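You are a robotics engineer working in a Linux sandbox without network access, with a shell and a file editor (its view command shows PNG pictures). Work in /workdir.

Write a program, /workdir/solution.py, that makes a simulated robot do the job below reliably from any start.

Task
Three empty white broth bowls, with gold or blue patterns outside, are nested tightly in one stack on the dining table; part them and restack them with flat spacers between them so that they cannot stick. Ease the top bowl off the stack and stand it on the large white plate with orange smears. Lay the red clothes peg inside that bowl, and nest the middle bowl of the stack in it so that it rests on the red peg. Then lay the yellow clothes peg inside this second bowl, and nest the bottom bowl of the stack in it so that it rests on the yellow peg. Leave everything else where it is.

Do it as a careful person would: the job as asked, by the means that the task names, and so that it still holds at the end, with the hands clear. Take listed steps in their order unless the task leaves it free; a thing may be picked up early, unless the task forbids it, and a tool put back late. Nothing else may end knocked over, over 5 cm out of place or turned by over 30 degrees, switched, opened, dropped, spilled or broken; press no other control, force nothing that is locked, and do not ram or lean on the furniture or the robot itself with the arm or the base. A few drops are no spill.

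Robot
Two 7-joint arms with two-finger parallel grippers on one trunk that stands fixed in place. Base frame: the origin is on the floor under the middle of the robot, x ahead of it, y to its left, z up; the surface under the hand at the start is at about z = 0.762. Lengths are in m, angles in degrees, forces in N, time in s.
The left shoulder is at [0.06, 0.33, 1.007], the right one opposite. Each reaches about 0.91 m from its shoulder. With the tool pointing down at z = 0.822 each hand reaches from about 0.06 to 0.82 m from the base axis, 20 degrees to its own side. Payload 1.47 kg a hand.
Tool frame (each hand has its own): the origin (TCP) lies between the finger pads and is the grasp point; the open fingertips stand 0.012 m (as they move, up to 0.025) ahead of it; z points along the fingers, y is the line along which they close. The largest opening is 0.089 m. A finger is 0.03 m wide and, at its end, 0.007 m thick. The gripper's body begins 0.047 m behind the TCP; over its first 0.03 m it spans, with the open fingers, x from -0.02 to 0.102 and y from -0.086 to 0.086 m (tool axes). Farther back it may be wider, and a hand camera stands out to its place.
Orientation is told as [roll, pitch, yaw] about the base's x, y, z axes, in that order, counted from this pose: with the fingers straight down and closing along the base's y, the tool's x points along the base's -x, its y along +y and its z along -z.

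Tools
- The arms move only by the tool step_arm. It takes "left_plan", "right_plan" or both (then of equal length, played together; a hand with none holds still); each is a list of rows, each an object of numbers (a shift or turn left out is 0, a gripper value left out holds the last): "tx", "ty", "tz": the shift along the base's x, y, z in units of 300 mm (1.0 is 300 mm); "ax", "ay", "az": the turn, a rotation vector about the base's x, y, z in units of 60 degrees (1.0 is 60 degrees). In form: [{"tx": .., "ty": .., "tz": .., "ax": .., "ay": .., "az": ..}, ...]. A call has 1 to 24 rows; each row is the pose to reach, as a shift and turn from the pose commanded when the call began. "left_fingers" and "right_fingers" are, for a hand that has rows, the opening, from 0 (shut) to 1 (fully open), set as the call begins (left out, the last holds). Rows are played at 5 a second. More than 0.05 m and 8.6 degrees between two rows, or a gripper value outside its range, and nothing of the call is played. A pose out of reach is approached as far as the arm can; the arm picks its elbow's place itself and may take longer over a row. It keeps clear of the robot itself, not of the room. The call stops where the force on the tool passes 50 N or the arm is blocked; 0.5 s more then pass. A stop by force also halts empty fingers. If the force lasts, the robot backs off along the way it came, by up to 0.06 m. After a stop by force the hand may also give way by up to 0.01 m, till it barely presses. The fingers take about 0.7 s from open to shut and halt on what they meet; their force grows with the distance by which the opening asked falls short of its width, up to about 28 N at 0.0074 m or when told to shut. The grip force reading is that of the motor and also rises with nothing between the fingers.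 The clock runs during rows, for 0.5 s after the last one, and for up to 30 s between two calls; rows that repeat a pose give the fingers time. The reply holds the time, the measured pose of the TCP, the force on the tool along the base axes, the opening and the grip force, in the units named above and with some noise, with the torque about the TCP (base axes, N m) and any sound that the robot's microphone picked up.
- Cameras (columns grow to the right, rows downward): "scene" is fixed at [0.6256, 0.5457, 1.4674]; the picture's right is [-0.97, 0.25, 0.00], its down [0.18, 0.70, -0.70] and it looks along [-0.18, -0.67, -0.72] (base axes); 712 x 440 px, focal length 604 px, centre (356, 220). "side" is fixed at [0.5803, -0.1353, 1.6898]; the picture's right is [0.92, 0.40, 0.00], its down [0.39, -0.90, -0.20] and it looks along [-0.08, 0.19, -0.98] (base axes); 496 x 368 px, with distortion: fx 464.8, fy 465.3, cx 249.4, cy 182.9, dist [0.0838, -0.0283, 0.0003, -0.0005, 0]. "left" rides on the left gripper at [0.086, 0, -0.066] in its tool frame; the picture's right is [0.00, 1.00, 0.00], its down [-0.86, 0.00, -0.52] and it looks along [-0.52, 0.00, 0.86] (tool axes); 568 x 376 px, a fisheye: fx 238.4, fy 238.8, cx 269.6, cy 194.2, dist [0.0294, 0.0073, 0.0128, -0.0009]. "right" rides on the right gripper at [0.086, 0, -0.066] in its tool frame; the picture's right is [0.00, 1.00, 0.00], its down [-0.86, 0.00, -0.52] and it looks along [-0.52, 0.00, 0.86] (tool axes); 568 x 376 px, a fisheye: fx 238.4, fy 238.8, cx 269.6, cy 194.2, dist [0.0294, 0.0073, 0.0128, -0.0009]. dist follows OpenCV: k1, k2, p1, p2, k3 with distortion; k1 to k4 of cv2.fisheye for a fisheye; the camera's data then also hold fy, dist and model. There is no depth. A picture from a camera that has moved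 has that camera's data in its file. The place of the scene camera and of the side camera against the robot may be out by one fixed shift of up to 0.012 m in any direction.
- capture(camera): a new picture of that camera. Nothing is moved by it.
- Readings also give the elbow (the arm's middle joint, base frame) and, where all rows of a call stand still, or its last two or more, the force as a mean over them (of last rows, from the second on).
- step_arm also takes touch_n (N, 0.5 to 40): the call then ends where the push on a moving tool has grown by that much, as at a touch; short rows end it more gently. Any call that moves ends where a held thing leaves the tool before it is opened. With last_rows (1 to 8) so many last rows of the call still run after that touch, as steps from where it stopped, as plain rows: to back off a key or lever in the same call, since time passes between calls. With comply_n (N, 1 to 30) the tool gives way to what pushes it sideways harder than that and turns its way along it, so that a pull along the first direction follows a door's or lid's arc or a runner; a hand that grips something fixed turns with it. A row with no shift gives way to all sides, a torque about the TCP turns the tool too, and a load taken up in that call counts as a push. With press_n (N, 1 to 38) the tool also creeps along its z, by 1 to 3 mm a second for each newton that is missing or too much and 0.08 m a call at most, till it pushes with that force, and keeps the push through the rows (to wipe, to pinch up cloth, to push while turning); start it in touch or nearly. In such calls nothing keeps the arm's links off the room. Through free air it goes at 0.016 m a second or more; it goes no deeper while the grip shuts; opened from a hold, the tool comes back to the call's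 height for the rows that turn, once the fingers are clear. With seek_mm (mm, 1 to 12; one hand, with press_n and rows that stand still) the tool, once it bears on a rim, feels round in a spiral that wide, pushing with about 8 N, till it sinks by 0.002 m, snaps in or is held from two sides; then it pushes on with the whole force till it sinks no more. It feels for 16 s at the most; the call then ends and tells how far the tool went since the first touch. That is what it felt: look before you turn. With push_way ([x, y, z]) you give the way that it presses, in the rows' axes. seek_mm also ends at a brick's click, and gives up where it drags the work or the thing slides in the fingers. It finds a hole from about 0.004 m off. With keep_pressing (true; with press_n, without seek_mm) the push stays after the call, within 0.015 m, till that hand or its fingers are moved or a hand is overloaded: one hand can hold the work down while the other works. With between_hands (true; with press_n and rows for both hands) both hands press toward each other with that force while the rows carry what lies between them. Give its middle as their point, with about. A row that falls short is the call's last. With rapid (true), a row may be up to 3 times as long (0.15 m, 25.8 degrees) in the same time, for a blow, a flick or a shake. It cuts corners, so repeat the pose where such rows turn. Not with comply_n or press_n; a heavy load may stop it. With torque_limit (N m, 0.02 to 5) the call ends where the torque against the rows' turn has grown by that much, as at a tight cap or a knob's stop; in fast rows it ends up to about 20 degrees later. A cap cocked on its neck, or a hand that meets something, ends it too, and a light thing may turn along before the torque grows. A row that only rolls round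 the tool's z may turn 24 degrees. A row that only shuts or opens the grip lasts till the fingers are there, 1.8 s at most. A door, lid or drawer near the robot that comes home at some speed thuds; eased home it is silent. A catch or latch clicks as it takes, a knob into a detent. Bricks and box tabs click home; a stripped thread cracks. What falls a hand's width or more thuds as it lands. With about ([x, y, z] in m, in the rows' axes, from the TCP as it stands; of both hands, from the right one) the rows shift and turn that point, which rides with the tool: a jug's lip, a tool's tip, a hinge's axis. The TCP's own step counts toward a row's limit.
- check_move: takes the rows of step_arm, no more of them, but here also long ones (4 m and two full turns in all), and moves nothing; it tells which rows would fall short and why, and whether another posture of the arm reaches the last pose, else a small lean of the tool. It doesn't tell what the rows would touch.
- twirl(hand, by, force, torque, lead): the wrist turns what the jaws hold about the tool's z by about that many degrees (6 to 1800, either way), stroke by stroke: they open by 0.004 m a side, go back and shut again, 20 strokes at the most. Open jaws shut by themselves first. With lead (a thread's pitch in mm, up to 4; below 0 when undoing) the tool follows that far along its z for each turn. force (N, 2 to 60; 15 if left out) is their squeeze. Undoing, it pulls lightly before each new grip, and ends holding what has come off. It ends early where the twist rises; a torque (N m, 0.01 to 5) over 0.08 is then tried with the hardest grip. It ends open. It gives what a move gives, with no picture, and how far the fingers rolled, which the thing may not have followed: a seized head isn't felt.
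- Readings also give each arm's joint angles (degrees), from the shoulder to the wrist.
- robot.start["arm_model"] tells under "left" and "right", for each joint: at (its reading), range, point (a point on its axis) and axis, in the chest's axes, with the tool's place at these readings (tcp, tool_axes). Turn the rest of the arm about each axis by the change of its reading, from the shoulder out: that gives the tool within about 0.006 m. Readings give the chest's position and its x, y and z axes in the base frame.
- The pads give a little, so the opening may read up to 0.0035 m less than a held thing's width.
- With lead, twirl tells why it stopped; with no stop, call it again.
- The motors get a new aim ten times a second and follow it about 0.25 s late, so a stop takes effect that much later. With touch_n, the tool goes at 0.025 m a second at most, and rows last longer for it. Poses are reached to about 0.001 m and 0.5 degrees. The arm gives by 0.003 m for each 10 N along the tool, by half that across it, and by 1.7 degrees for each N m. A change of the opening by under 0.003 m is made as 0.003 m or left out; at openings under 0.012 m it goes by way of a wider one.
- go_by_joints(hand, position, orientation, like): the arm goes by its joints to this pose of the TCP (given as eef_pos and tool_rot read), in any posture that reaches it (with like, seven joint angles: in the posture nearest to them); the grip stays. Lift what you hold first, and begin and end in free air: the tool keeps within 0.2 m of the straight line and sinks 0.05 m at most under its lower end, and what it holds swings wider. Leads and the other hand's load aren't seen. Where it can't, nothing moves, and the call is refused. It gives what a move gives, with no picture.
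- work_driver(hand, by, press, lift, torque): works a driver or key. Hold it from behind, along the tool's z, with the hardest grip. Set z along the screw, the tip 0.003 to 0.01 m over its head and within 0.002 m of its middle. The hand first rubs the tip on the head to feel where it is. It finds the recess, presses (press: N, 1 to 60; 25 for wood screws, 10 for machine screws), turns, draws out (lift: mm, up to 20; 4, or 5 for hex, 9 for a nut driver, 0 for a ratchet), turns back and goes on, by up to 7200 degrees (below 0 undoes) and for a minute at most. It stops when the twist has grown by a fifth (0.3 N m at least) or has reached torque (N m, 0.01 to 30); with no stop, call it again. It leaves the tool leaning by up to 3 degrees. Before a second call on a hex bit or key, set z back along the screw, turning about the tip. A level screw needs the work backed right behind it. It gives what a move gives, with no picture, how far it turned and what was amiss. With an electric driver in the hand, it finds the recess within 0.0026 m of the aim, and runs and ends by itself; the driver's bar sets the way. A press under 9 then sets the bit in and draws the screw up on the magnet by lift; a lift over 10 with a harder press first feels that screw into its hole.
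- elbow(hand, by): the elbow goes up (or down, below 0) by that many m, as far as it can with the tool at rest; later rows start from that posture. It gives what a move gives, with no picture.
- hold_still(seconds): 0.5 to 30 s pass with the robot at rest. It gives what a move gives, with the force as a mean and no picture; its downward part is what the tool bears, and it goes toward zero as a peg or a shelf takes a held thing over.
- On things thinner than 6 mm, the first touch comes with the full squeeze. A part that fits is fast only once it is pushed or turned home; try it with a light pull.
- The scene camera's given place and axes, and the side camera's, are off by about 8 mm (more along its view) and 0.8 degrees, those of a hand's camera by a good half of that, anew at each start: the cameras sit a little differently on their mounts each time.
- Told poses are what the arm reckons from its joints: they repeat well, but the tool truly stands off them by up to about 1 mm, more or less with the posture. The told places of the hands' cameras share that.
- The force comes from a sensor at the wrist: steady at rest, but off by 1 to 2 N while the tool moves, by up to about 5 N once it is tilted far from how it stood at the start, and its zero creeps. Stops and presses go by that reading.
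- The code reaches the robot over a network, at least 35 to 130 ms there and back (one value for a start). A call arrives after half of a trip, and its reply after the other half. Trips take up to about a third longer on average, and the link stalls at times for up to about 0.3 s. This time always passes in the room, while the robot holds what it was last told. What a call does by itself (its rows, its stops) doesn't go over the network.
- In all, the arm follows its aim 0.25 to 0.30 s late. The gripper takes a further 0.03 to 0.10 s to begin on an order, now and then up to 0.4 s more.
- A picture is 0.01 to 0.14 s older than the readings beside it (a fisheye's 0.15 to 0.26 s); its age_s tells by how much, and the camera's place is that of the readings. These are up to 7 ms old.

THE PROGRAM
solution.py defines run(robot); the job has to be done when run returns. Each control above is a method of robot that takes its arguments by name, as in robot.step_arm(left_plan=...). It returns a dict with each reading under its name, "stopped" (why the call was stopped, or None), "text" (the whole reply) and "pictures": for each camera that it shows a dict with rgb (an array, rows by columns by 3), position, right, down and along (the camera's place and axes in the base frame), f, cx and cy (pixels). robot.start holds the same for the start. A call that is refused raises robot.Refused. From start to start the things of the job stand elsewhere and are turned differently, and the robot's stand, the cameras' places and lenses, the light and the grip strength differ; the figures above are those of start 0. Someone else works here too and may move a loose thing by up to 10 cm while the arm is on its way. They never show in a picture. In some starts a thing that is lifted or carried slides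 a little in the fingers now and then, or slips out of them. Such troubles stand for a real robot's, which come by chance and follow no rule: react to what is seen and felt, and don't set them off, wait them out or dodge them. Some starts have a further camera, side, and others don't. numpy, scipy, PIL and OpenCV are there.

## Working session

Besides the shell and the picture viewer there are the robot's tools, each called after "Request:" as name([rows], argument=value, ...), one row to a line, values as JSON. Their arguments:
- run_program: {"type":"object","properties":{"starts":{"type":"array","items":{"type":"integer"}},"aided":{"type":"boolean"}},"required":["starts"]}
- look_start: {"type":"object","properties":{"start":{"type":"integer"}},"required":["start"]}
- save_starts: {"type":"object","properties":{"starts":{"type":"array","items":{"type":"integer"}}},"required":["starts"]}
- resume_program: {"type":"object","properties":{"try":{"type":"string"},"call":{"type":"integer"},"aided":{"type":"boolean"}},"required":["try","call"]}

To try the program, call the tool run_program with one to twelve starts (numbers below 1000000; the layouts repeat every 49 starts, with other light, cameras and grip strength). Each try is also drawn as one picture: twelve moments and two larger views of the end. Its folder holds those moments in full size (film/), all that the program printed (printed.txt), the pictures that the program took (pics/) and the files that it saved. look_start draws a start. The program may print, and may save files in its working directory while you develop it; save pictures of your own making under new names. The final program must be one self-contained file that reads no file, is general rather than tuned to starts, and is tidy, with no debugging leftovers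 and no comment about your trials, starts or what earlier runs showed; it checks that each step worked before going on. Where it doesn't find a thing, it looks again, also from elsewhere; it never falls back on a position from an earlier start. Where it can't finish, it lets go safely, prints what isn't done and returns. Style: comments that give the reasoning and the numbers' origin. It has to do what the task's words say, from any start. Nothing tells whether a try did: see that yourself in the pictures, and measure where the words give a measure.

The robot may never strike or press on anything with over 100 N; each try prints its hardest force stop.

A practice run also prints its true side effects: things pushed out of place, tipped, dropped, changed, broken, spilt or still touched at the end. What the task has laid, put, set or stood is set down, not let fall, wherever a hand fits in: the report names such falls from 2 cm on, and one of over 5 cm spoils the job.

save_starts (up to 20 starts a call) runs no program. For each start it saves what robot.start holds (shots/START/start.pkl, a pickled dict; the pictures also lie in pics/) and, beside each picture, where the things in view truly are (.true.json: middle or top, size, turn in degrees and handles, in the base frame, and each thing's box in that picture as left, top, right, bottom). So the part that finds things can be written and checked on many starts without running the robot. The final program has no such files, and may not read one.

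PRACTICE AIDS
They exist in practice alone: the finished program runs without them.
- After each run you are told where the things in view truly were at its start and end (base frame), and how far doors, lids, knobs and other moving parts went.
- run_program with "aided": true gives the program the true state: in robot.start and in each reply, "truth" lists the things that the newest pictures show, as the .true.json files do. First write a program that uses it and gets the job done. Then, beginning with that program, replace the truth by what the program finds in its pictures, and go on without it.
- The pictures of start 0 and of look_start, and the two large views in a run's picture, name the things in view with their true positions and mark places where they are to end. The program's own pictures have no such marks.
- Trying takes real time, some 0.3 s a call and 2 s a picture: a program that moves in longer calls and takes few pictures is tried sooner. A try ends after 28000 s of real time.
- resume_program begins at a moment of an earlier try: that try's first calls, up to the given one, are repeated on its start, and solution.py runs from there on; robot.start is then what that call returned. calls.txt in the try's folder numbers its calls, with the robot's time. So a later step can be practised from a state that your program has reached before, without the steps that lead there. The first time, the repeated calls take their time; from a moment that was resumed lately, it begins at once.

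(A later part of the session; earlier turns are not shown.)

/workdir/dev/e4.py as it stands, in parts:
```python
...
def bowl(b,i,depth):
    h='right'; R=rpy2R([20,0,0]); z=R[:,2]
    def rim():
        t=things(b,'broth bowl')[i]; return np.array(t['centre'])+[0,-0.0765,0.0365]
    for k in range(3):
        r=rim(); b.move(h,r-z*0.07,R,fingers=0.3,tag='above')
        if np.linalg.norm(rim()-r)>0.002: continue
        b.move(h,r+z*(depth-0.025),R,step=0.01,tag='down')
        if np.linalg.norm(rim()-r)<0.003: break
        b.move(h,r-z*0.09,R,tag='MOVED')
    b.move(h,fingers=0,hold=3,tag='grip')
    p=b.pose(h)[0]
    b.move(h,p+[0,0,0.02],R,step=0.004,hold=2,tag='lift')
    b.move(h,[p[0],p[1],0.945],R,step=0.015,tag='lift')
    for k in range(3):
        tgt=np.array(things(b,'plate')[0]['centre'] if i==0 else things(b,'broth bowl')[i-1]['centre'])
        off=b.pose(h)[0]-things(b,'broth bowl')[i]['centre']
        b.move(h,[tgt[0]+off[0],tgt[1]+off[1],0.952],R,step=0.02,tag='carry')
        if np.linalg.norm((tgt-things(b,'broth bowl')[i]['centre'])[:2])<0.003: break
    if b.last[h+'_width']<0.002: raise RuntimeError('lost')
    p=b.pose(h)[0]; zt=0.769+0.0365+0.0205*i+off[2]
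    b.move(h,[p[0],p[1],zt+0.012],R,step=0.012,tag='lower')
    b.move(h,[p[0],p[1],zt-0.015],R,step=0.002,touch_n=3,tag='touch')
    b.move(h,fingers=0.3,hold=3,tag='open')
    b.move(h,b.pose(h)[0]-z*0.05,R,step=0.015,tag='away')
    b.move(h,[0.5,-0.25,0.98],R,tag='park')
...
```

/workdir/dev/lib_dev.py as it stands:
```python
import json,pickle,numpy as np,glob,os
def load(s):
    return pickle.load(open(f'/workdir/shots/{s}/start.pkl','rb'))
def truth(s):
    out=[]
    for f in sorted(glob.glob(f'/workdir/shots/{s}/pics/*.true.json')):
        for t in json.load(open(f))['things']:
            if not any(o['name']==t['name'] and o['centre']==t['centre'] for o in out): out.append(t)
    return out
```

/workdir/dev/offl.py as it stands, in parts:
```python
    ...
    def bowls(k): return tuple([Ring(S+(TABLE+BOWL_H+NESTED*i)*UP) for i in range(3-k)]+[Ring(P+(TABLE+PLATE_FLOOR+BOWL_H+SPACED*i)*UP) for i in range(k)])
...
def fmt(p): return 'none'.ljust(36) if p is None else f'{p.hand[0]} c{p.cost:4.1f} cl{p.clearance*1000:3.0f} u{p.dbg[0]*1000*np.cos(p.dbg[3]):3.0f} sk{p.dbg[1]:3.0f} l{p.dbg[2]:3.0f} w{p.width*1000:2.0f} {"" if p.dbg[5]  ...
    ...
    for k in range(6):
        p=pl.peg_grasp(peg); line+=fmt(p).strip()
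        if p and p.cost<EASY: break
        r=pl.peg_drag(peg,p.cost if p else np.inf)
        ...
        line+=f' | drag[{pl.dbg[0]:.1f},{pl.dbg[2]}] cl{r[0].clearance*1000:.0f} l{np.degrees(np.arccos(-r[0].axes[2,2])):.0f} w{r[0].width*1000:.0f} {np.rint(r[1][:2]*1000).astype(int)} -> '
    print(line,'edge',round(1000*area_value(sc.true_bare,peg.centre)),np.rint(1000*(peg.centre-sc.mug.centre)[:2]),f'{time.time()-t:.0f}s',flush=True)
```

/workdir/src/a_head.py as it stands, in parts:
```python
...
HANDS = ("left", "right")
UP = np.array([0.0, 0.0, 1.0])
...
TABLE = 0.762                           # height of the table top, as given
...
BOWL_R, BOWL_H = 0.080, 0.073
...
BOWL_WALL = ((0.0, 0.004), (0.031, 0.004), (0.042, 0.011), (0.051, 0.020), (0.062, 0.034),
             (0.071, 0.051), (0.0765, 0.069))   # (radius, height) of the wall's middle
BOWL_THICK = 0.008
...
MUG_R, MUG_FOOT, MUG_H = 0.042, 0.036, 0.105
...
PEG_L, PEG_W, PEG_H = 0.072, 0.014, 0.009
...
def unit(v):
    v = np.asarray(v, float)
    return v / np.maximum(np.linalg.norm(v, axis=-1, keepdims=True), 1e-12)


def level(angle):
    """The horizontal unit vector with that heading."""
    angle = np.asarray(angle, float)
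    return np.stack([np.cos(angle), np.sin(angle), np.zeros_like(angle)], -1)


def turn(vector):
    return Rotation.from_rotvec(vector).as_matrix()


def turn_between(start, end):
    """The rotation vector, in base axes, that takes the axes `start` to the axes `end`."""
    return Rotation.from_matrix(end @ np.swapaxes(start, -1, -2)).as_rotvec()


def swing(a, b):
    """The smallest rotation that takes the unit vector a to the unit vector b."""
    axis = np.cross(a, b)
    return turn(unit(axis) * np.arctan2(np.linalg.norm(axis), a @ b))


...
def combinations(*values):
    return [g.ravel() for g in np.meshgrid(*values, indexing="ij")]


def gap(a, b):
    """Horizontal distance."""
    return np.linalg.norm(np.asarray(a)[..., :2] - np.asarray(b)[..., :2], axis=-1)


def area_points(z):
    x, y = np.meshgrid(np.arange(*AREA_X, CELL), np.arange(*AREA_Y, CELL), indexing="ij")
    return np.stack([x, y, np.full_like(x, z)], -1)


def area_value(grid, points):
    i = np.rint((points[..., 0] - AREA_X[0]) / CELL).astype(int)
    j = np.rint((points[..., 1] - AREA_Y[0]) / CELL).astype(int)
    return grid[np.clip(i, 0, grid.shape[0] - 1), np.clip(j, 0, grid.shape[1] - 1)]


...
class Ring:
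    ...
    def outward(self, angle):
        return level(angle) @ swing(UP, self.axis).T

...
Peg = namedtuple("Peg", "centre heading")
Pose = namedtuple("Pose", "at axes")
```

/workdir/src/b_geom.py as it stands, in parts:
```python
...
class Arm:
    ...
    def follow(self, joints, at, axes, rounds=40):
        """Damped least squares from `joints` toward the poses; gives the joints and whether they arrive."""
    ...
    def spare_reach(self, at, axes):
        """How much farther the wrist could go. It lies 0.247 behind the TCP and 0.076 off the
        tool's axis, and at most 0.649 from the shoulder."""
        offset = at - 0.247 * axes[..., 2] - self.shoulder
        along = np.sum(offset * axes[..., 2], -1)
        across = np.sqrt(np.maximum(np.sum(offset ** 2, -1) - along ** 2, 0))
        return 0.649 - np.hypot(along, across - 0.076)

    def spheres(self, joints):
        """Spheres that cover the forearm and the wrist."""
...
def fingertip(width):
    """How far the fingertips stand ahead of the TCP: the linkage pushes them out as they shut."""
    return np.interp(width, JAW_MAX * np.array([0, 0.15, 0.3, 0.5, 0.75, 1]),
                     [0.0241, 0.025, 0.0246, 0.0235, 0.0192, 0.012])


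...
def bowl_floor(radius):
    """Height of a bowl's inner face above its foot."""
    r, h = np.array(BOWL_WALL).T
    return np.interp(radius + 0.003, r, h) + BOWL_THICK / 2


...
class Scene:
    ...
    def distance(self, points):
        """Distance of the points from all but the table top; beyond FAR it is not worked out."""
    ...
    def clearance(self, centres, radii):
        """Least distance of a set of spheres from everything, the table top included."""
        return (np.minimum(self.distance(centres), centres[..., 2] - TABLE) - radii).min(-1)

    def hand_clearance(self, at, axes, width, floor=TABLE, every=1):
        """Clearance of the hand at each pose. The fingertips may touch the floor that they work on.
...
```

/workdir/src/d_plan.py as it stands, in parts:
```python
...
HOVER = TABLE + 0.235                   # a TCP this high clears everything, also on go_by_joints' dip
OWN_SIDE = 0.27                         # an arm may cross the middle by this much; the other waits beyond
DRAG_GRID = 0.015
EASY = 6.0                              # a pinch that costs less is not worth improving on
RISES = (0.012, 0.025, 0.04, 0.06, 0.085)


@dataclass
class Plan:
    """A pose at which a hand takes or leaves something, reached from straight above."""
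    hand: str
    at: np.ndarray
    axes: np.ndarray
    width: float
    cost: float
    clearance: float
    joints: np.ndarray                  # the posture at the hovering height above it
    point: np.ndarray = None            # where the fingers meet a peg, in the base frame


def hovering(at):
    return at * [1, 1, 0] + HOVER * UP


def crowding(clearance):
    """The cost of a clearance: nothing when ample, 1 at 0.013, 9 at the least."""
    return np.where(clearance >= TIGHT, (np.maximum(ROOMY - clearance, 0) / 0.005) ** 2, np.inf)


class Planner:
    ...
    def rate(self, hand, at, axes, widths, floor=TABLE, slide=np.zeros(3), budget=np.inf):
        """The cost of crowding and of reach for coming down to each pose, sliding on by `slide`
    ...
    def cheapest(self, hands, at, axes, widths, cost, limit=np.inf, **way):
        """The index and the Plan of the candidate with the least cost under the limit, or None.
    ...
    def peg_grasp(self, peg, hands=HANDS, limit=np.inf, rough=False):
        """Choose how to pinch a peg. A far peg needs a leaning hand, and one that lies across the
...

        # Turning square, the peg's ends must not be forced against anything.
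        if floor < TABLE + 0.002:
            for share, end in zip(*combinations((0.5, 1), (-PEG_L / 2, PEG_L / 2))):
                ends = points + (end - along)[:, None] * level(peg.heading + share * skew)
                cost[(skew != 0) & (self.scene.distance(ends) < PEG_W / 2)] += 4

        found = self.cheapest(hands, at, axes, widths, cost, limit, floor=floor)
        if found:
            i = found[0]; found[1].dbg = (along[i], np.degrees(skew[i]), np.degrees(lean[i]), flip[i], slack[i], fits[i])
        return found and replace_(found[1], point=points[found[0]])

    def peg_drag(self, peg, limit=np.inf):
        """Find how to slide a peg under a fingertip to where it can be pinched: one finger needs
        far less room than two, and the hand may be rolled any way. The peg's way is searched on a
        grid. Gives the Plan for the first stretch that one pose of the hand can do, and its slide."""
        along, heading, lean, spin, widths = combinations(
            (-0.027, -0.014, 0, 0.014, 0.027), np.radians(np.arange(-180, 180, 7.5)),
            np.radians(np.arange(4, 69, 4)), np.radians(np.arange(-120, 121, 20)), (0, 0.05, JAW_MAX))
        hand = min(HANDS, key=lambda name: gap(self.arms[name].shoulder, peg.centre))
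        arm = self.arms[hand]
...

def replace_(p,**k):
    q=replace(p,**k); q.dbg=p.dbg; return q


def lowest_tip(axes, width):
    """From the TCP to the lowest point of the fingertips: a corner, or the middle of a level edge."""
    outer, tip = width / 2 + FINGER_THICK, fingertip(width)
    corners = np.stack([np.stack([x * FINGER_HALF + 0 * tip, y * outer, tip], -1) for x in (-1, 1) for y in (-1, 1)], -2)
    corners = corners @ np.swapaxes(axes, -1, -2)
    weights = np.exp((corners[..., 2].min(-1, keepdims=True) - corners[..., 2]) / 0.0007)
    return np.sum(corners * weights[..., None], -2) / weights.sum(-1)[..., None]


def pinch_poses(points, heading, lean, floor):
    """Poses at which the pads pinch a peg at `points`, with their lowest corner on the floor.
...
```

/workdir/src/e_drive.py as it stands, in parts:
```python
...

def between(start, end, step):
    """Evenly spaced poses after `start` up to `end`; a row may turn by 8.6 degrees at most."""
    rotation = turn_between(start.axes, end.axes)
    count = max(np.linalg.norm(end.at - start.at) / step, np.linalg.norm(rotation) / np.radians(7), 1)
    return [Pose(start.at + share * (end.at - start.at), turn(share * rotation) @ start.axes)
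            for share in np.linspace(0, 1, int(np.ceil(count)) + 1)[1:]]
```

```bash
cd /workdir; for d in runs/008_start{62,82,96,98,111,131}; do ls $d/pics | grep -c png; python -c "
import json,sys
j=json.load(open('$d/pics/000_left.json')); print(j['f'],j['cx'],j['cy'],j.get('model'),j['along'])"; done
python - <<'E'
s=open('/workdir/src/d_plan.py').read()
new='''    def peg_drop(self, hand, hold, spots, cost, floor):
        """Choose how to lay the held peg with its middle on one of the spots. The hand may stand
        a little more upright than when it took the peg; one end then touches first."""
        spot, turning, ease = combinations(np.arange(len(spots)), np.radians(np.arange(-180, 180, 10)),
                                           np.radians([0, 6, 12]))
        heading, lean = hold.heading + turning, hold.lean - np.sign(hold.lean) * ease
        points = spots[spot] + hold.ahead * level(heading)
        at, axes = pinch_poses(points, heading, lean, floor)
        at[:, 2] += (PEG_L / 2 - hold.ahead * np.sign(hold.lean)) * np.sin(ease)
        cost = cost(spots[spot], heading) + (turning / np.radians(120)) ** 2 + (ease / np.radians(8)) ** 2
        found = self.cheapest([hand], at, axes, RELEASE, cost, EASY + 3, floor=floor)
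        return found and replace(found[1], point=spots[spot[found[0]]])

    def peg_into(self, hand, hold, rim):
        """Lay the peg in the middle of a bowl, where its ends rest on the rising floor."""
        floor = rim.centre[2] - BOWL_H + bowl_floor(PEG_L / 2)
        spots = np.array([[*rim.centre[:2], floor + PEG_H / 2]])
        return self.peg_drop(hand, hold, spots, lambda spot, heading: 0.0, floor)

    def peg_aside(self, hand, hold, start):
        """Lay the peg on bare table where a more upright hand can take it again."""
        spots = area_points(TABLE + PEG_H / 2)[::8, ::8].reshape(-1, 3)
        spots = spots[(self.scene.distance(spots) > PEG_L / 2 + 0.004)
                      & (area_value(self.scene.bare, spots) > BARE_MARGIN + 0.02)]

        def regrasp(spot, heading):
            cost = np.full(len(spot), np.inf)
            for lean in np.radians([0, 12, 24]):
                at, axes = pinch_poses(spot, heading, lean + 0 * heading, TABLE)
                near = np.flatnonzero(np.max([arm.spare_reach(at, axes) for arm in self.arms.values()], 0) > 0.02)
                clear = self.scene.hand_clearance(at[near], axes[near], PEG_W + 0.022, every=3)
                cost[near] = np.minimum(cost[near], crowding(clear) + lean)
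            return cost + 4 * gap(spot, start)

        return self.peg_drop(hand, hold, spots, regrasp, TABLE) if len(spots) else None

    def bowl_grasp(self, rim, seat, depth):
        """Choose the hand and the place on the rim, such that the bowl can also be set on its seat."""
        angle, flip = combinations(np.radians(np.arange(-180, 180, 15)), (1, -1))
        apart = np.abs((angle[:, None] - angle + np.pi) % (2 * np.pi) - np.pi)
        carry = np.where((flip[:, None] == flip) & (apart < np.radians(61)), (apart / np.radians(60)) ** 2, np.inf)
        best = None
        for hand in HANDS:
            at, axes = rim_poses(rim, angle, flip, depth)
            cost, clear, joints = self.rate(hand, at, axes, RIM_OPENING)
            cost += (self.rate(hand, *rim_poses(seat, angle, flip, depth), RIM_OPENING)[0] + carry).min(1)
            # From its own side the hand leaves the other one a free view.
            cost += 0.5 - 0.5 * np.sin(angle) * np.sign(self.arms[hand].shoulder[1])
            cost += 2 * gap(self.arms[hand].shoulder, rim.centre)
            i = cost.argmin()
            if cost[i] < (best.cost if best else np.inf):
                best = Plan(hand, at[i], axes[i], RIM_OPENING, cost[i], clear[i], joints[i])
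        return best

    def bowl_drop(self, hand, pose, rim, seat):
        """Choose the pose that sets the held bowl level on its seat, however it now hangs in the fingers."""
        turning = np.radians(np.arange(-90, 91, 7.5))
        rotations = turn(np.outer(turning, UP)) @ swing(rim.axis, UP)
        at, axes = seat.centre + rotations @ (pose.at - rim.centre), rotations @ pose.axes
        found = self.cheapest([hand], at, axes, RIM_OPENING, (turning / np.radians(60)) ** 2)
        return found and found[1]

    def route(self, hand, joints, start, end, width, load, step):
        """Poses that carry a load (spheres in tool axes) from above `start` to above `end`: as low as
        is clear, so that it can't fall far, and round the mug, where it would be lost. None if there is no way."""
        arm, options = self.arms[hand], []
        count = len(between(start, end, step)) + 2
        share = (1 - np.cos(np.linspace(0, np.pi, count + 1)))[:, None] / 2
        axes = turn(share * turn_between(start.axes, end.axes)) @ start.axes
        across = unit(np.cross(UP, end.at - start.at))
        for height, bulge in zip(*combinations(np.arange(max(start.at[2], end.at[2]), HOVER + 0.03, 0.006),
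                                               (0, -0.04, 0.04, -0.08, 0.08))):
            at = start.at + share * (end.at - start.at) + np.sin(np.pi * share) * bulge * across
            at[:, 2] = height
            carried = at[:, None] + load[0] @ axes.transpose(0, 2, 1)
            clear = min(self.scene.hand_clearance(at, axes, width).min(), self.scene.clearance(carried, load[1]).min())
            if clear > 0.012 and arm.spare_reach(at, axes).min() > 0.003:
                path = carried.mean(1)
                risk = (area_value(self.scene.bare, path) < 0.02) | (gap(path, self.scene.mug.centre) < MUG_R + 0.025)
                options.append((height + 0.3 * abs(bulge) + 0.4 * risk.mean(), at))
        for _, at in sorted(options, key=lambda option: option[0])[:8]:
            posture = joints[None]
            for pose in zip(at, axes):
                posture, there = arm.follow(posture, pose[0][None], pose[1][None])
                if not there[0] or self.scene.clearance(*arm.spheres(posture))[0] < 0.008:
                    break
            else:
                return [Pose(*pose) for pose in zip(at, axes)]
        return None


def rim_poses(rim, angle, flip, depth):
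    """Poses with the fingers astride a bowl's wall, which slopes in by 20 degrees, `depth` under the rim."""
    out, slope = rim.outward(angle), np.radians(20)
    z = -np.cos(slope) * rim.axis - np.sin(slope) * out
    y = flip[:, None] * (np.cos(slope) * out - np.sin(slope) * rim.axis)
    at = rim.centre + BOWL_WALL[-1][0] * out + (depth - fingertip(BOWL_THICK)) * z
    return at, np.stack([np.cross(y, z), y, z], -1)


'''
a=s.index("def replace_")
s=s[:a].rstrip('\n')+'\n\n'+new+s[a:]
s=s.replace("DRAG_GRID = 0.015\n","DRAG_GRID = 0.015\nRIM_OPENING = BOWL_THICK + 0.019\nRELEASE = PEG_W + 0.010                 # opening that frees a peg and stays off a bowl's wall\nBARE_MARGIN = 0.035\n")
s=s.replace("def hovering(at):",'''# How a peg lies in the fingers: the hand's heading and lean as it took it, and how far ahead
# of the peg's middle it is pinched.
Hold = namedtuple("Hold", "heading lean ahead")


def hovering(at):''')
s=s.replace("    point: np.ndarray = None            # where the fingers meet a peg, in the base frame\n","    point: np.ndarray = None            # where the fingers meet a peg, or where its middle is laid\n    hold: tuple = None\n")
old=s[s.index("        if found:\n            i = found[0]; found[1].dbg"):s.index("    def peg_drag")]
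s=s.replace(old,'''        if not found:
            return None
        i, plan = found
        plan.point, plan.hold = points[i], Hold(peg.heading + skew[i] + flip[i], lean[i], along[i] * np.cos(flip[i]))
        plan.dbg = (along[i], np.degrees(skew[i]), np.degrees(lean[i]), flip[i], slack[i], fits[i])
        return plan

''')
a=s.index("def replace_"); b=s.index("def lowest_tip"); s=s[:a]+s[b:]
open('/workdir/src/d_plan.py','w').write(s)
s=open('/workdir/src/e_drive.py').read()
a=s.index("def between(")
bt=s[a:]; open('/workdir/src/e_drive.py','w').write(s[:a].rstrip('\n')+'\n')
s=open('/workdir/src/a_head.py').read()
open('/workdir/src/a_head.py','w').write(s+'\n\n'+bt)
s=open('/workdir/dev/offl.py').read()
s=s.replace("    print(line,'edge'","""    for k in range(3):
        q=pl.peg_into(p.hand,p.hold,pl.scene.bowls[-1])
        if q:
            line+=f' || lay c{q.cost:.1f} cl{q.clearance*1000:.0f} l{np.degrees(np.arccos(-q.axes[2,2])):.0f}'
        if not q or q.cost>3:
            q=pl.peg_aside(p.hand,p.hold,peg.centre)
            if not q: line+=' || NO ASIDE'; break
            line+=f' || aside c{q.cost:.1f} cl{q.clearance*1000:.0f} l{np.degrees(np.arccos(-q.axes[2,2])):.0f} {np.rint(1000*(q.point-sc.plate.centre)[:2])}'
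            r=pl.route(p.hand,p.joints,Pose(p.at,p.axes),Pose(q.at,q.axes),0.014,((p.axes.T@(peg.centre-p.at))[None],np.array([0.01])),0.03)
            line+=' route '+(f'{r[0].at[2]:.3f}' if r else 'NONE')
            peg=Peg(q.point,np.arctan2(q.axes[1,1],q.axes[0,1])+np.pi/2); p=pl.peg_grasp(peg); line+=' '+fmt(p).strip()
        else:
            r=pl.route(p.hand,p.joints,Pose(p.at,p.axes),Pose(q.at,q.axes),0.014,((p.axes.T@(peg.centre-p.at))[None],np.array([0.01])),0.03)
            line+=' route '+(f'{r[0].at[2]:.3f}' if r else 'NONE'); break
    print(line,'edge'""").replace("line+=fmt(p).strip()\n        if p and","line=f'{s:2d} '+fmt(p).strip()\n        if p and")
open('/workdir/dev/offl.py','w').write(s)
E
(timeout 570 python dev/offl.py 0 6 8 10 12 14 22 24 26 30 32 38 40 44 48 > /tmp/o1 2>&1 & timeout 570 python dev/offl.py 1 9 11 17 19 21 23 29 33 35 37 39 43 > /tmp/o2 2>&1; wait); sort -n /tmp/o1 /tmp/o2
```

```text
4
238.4 269.6 194.2 fisheye [0.517, -0.0019, -0.8559]
4
238.4 269.6 194.2 fisheye [0.5177, 0.0022, -0.8555]
4
238.4 269.6 194.2 fisheye [0.5171, 0.0017, -0.8559]
4
238.4 269.6 194.2 fisheye [0.5203, -0.0002, -0.854]
4
238.4 269.6 194.2 fisheye [0.5171, -0.001, -0.856]
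4
238.4 269.6 194.2 fisheye [0.5178, 0.0002, -0.8555]
 0 l c 1.8 cl 14 u -0 sk 38 l 28 w64 || lay c0.8 cl16 l22 route 0.890 edge 239 [  42. -134.] 1s
 1 l c 4.4 cl 16 u-14 sk 38 l 56 w48 S || aside c1.9 cl24 l56 [-106. -125.] route 0.878 r c 0.0 cl 18 u  0 sk  0 l  4 w36 || lay c0.9 cl16 l4 route 0.883 edge 68 [-246. -246.] 2s
 6 l c 3.0 cl 10 u -7 sk  0 l 16 w36 || lay c0.6 cl17 l10 route 0.889 edge 216 [   0. -126.] 1s
 8 l c 1.5 cl 18 u -7 sk  7 l 32 w40 S || lay c2.1 cl12 l26 route 0.891 edge 240 [  46. -135.] 1s
 9 l c 3.0 cl 15 u  7 sk 38 l 44 w60 S || lay c3.0 cl14 l32 || aside c1.3 cl18 l44 [-122.  -77.] route 0.886 l c 0.0 cl 24 u  0 sk  0 l  0 w36 || lay c0.6 cl18 l0 route 0.880 edge 44 [-262. -198.] 2s
10 l c 5.0 cl 13 u-21 sk 15 l 56 w32 S || aside c2.0 cl24 l56 [-106. -127.] route 0.878 r c 0.0 cl 18 u  0 sk  0 l  0 w36 || aside c0.0 cl22 l0 [-106. -127.] route 0.805 r c 0.0 cl 18 u -0 sk  0 l  0 w36 || aside c0.0 cl22 l0 [-106. -127.] route 0.805 r c 0.0 cl 18 u -0 sk  0 l  0 w36 edge 68 [-246. -248.] 21s
11 l c 3.3 cl 11 u 21 sk 15 l 28 w44 || lay c2.4 cl10 l28 route 0.886 edge 140 [129. -12.] 16s
12 r c 4.3 cl 14 u-14 sk-45 l 48 w72 S || lay c7.5 cl7 l36 || aside c1.1 cl22 l48 [ 134. -285.] route 0.832 r c 0.2 cl 17 u -7 sk  0 l -8 w36 || lay c3.4 cl19 l4 || aside c0.0 cl21 l8 [ 134. -285.] route 0.807 r c 0.2 cl 17 u -7 sk  0 l -8 w36 || lay c3.4 cl19 l4 || aside c0.0 cl21 l8 [ 134. -285.] route 0.807 r c 0.2 cl 17 u -7 sk  0 l -8 w36 edge 274 [  -6. -406.] 6s
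14 l c 3.0 cl 17 u 14 sk-22 l 40 w48 S || lay c2.1 cl12 l34 route 0.888 edge 89 [135.  40.] 12s
17 l c 2.8 cl 18 u-14 sk 30 l 48 w52 S || lay c7.5 cl7 l36 || aside c1.7 cl18 l48 [ 184. -269.] route 0.862 r c 0.2 cl 24 u  0 sk 15 l-16 w48 || lay c1.9 cl12 l10 route 0.888 edge 302 [  44. -390.] 3s
19 l c 6.0 cl 13 u-14 sk 45 l 64 w60 S || aside c2.5 cl24 l58 [-106. -127.] route 0.889 r c 0.0 cl 18 u  0 sk  0 l  4 w36 || aside c0.0 cl18 l4 [-106. -127.] route 0.806 r c 0.0 cl 18 u -0 sk  0 l  4 w36 || aside c0.0 cl18 l4 [-106. -127.] route 0.806 r c 0.0 cl 18 u -0 sk  0 l  4 w36 edge 68 [-246. -248.] 14s
21 l c 4.2 cl 11 u 28 sk  0 l 24 w28 || lay c5.1 cl9 l12 || aside c1.2 cl21 l24 [-122. -109.] route 0.887 r c 0.0 cl 24 u  0 sk  0 l  0 w36 || aside c0.0 cl24 l0 [-122. -109.] route 0.805 r c 0.0 cl 24 u -0 sk  0 l  0 w36 || aside c0.0 cl24 l0 [-122. -109.] route 0.805 r c 0.0 cl 24 u -0 sk  0 l  0 w36 edge 49 [-262. -230.] 6s
22 l c 4.5 cl 16 u 14 sk-45 l 48 w56 S || lay c3.7 cl12 l36 || aside c1.1 cl18 l48 [-150.   31.] route 0.874 r c 0.0 cl 24 u  0 sk  0 l  0 w36 || aside c0.0 cl24 l0 [-150.   31.] route 0.805 r c 0.0 cl 24 u -0 sk  0 l  0 w36 || aside c0.0 cl24 l0 [-150.   31.] route 0.805 r c 0.0 cl 24 u -0 sk  0 l  0 w36 edge 39 [-334.   44.] 13s
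23 l c 4.5 cl 12 u  0 sk -7 l 60 w40 S || aside c2.0 cl22 l60 [-106. -127.] route 0.883 r c 0.0 cl 18 u  0 sk  0 l  4 w36 || aside c0.0 cl18 l4 [-106. -127.] route 0.806 r c 0.0 cl 18 u -0 sk  0 l  4 w36 || aside c0.0 cl18 l4 [-106. -127.] route 0.806 r c 0.0 cl 18 u -0 sk  0 l  4 w36 edge 68 [-246. -248.] 6s
24 l c 3.0 cl 22 u -7 sk 30 l 56 w56 S || aside c2.0 cl20 l56 [-106. -125.] route 0.878 r c 0.0 cl 19 u  0 sk  0 l  4 w36 || lay c0.9 cl16 l4 route 0.883 edge 68 [-246. -246.] 3s
26 l c 4.9 cl 15 u-14 sk-30 l 60 w44 S || aside c2.1 cl22 l60 [-104. -125.] route 0.895 r c 0.0 cl 17 u  0 sk  0 l  4 w36 || lay c0.1 cl16 l4 route 0.883 edge 70 [-244. -246.] 17s
29 l c 3.9 cl 17 u-28 sk  0 l 60 w36 S || aside c1.9 cl22 l60 [-106. -127.] route 0.907 r c 0.0 cl 18 u  0 sk  0 l  0 w36 || aside c0.0 cl22 l0 [-106. -127.] route 0.805 r c 0.0 cl 18 u -0 sk  0 l  0 w36 || aside c0.0 cl22 l0 [-106. -127.] route 0.805 r c 0.0 cl 18 u -0 sk  0 l  0 w36 edge 68 [-246. -248.] 5s
30 l c 4.8 cl 15 u-14 sk-45 l 48 w56 S || lay c7.5 cl7 l36 || aside c1.4 cl24 l48 [-122.  -77.] route 0.886 l c 0.0 cl 24 u  0 sk  0 l  0 w36 || lay c0.6 cl18 l0 route 0.880 edge 44 [-262. -198.] 21s
32 l c 4.1 cl 17 u-21 sk-15 l 60 w44 S || aside c2.0 cl22 l60 [-122. -141.] route 0.883 r c 0.0 cl 23 u  0 sk  0 l  0 w36 || aside c0.0 cl23 l0 [-122. -141.] route 0.805 r c 0.0 cl 23 u -0 sk  0 l  0 w36 || aside c0.0 cl23 l0 [-122. -141.] route 0.805 r c 0.0 cl 23 u -0 sk  0 l  0 w36 edge 55 [-262. -262.] 19s
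33 l c 4.0 cl 14 u-28 sk  0 l 28 w28 S || lay c4.3 cl11 l16 || aside c0.1 cl24 l28 [-10. 145.] route 0.809 l c 0.0 cl 18 u -0 sk  0 l  8 w36 || lay c0.1 cl16 l8 route 0.884 edge 18 [-150.   24.] 3s
35 l c 5.5 cl 16 u-14 sk 30 l 60 w44 S || aside c1.8 cl20 l60 [-106. -125.] route 0.889 r c 0.0 cl 18 u  0 sk  0 l  0 w36 || aside c0.0 cl22 l0 [-106. -125.] route 0.805 r c 0.0 cl 18 u -0 sk  0 l  0 w36 || aside c0.0 cl22 l0 [-106. -125.] route 0.805 r c 0.0 cl 18 u -0 sk  0 l  0 w36 edge 68 [-246. -246.] 14s
37 r c 2.7 cl 17 u-21 sk -7 l 44 w40 S || lay c6.7 cl7 l32 || aside c0.2 cl19 l44 [218.   3.] route 0.808 r c 0.6 cl 21 u  7 sk-15 l 32 w44 || lay c0.8 cl15 l26 route 0.889 edge 235 [  78. -118.] 5s
38 l c 5.9 cl  9 u-14 sk -7 l 48 w40 S || lay c7.5 cl7 l36 || aside c1.7 cl24 l48 [-122.  -79.] route 0.886 l c 0.0 cl 24 u  0 sk  0 l  0 w36 || lay c0.6 cl18 l0 route 0.880 edge 45 [-262. -200.] 18s
39 l c 4.5 cl 14 u-21 sk-15 l 56 w32 S || aside c1.9 cl24 l56 [-106. -127.] route 0.908 r c 0.0 cl 18 u  0 sk  0 l  0 w36 || aside c0.0 cl22 l0 [-106. -127.] route 0.805 r c 0.0 cl 18 u -0 sk  0 l  0 w36 || aside c0.0 cl22 l0 [-106. -127.] route 0.805 r c 0.0 cl 18 u -0 sk  0 l  0 w36 edge 68 [-246. -248.] 38s
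40 l c 2.8 cl 15 u  0 sk-15 l 56 w44 S || aside c2.0 cl24 l56 [-122.  -93.] route 0.890 r c 0.0 cl 20 u  0 sk  0 l -4 w36 || lay c2.6 cl20 l8 route 0.885 edge 47 [-262. -214.] 2s
43 l c 6.0 cl 11 u-14 sk  0 l 64 w28 S | no drag || aside c2.5 cl22 l58 [-106. -125.] route 0.889 r c 0.0 cl 19 u  0 sk  0 l  4 w36 || lay c0.9 cl16 l4 route 0.883 edge 68 [-246. -246.] 69s
44 l c 3.5 cl 14 u -7 sk-30 l 44 w52 S || lay c4.2 cl11 l32 || aside c1.1 cl24 l44 [200. -13.] route 0.844 l c 0.4 cl 23 u -0 sk  0 l 28 w36 || lay c0.8 cl16 l22 route 0.890 edge 245 [  60. -134.] 2s
48 l c 3.7 cl 10 u-21 sk 22 l  8 w52 || lay c1.1 cl14 l2 route 0.883 edge 210 [  10. -116.] 1s
```

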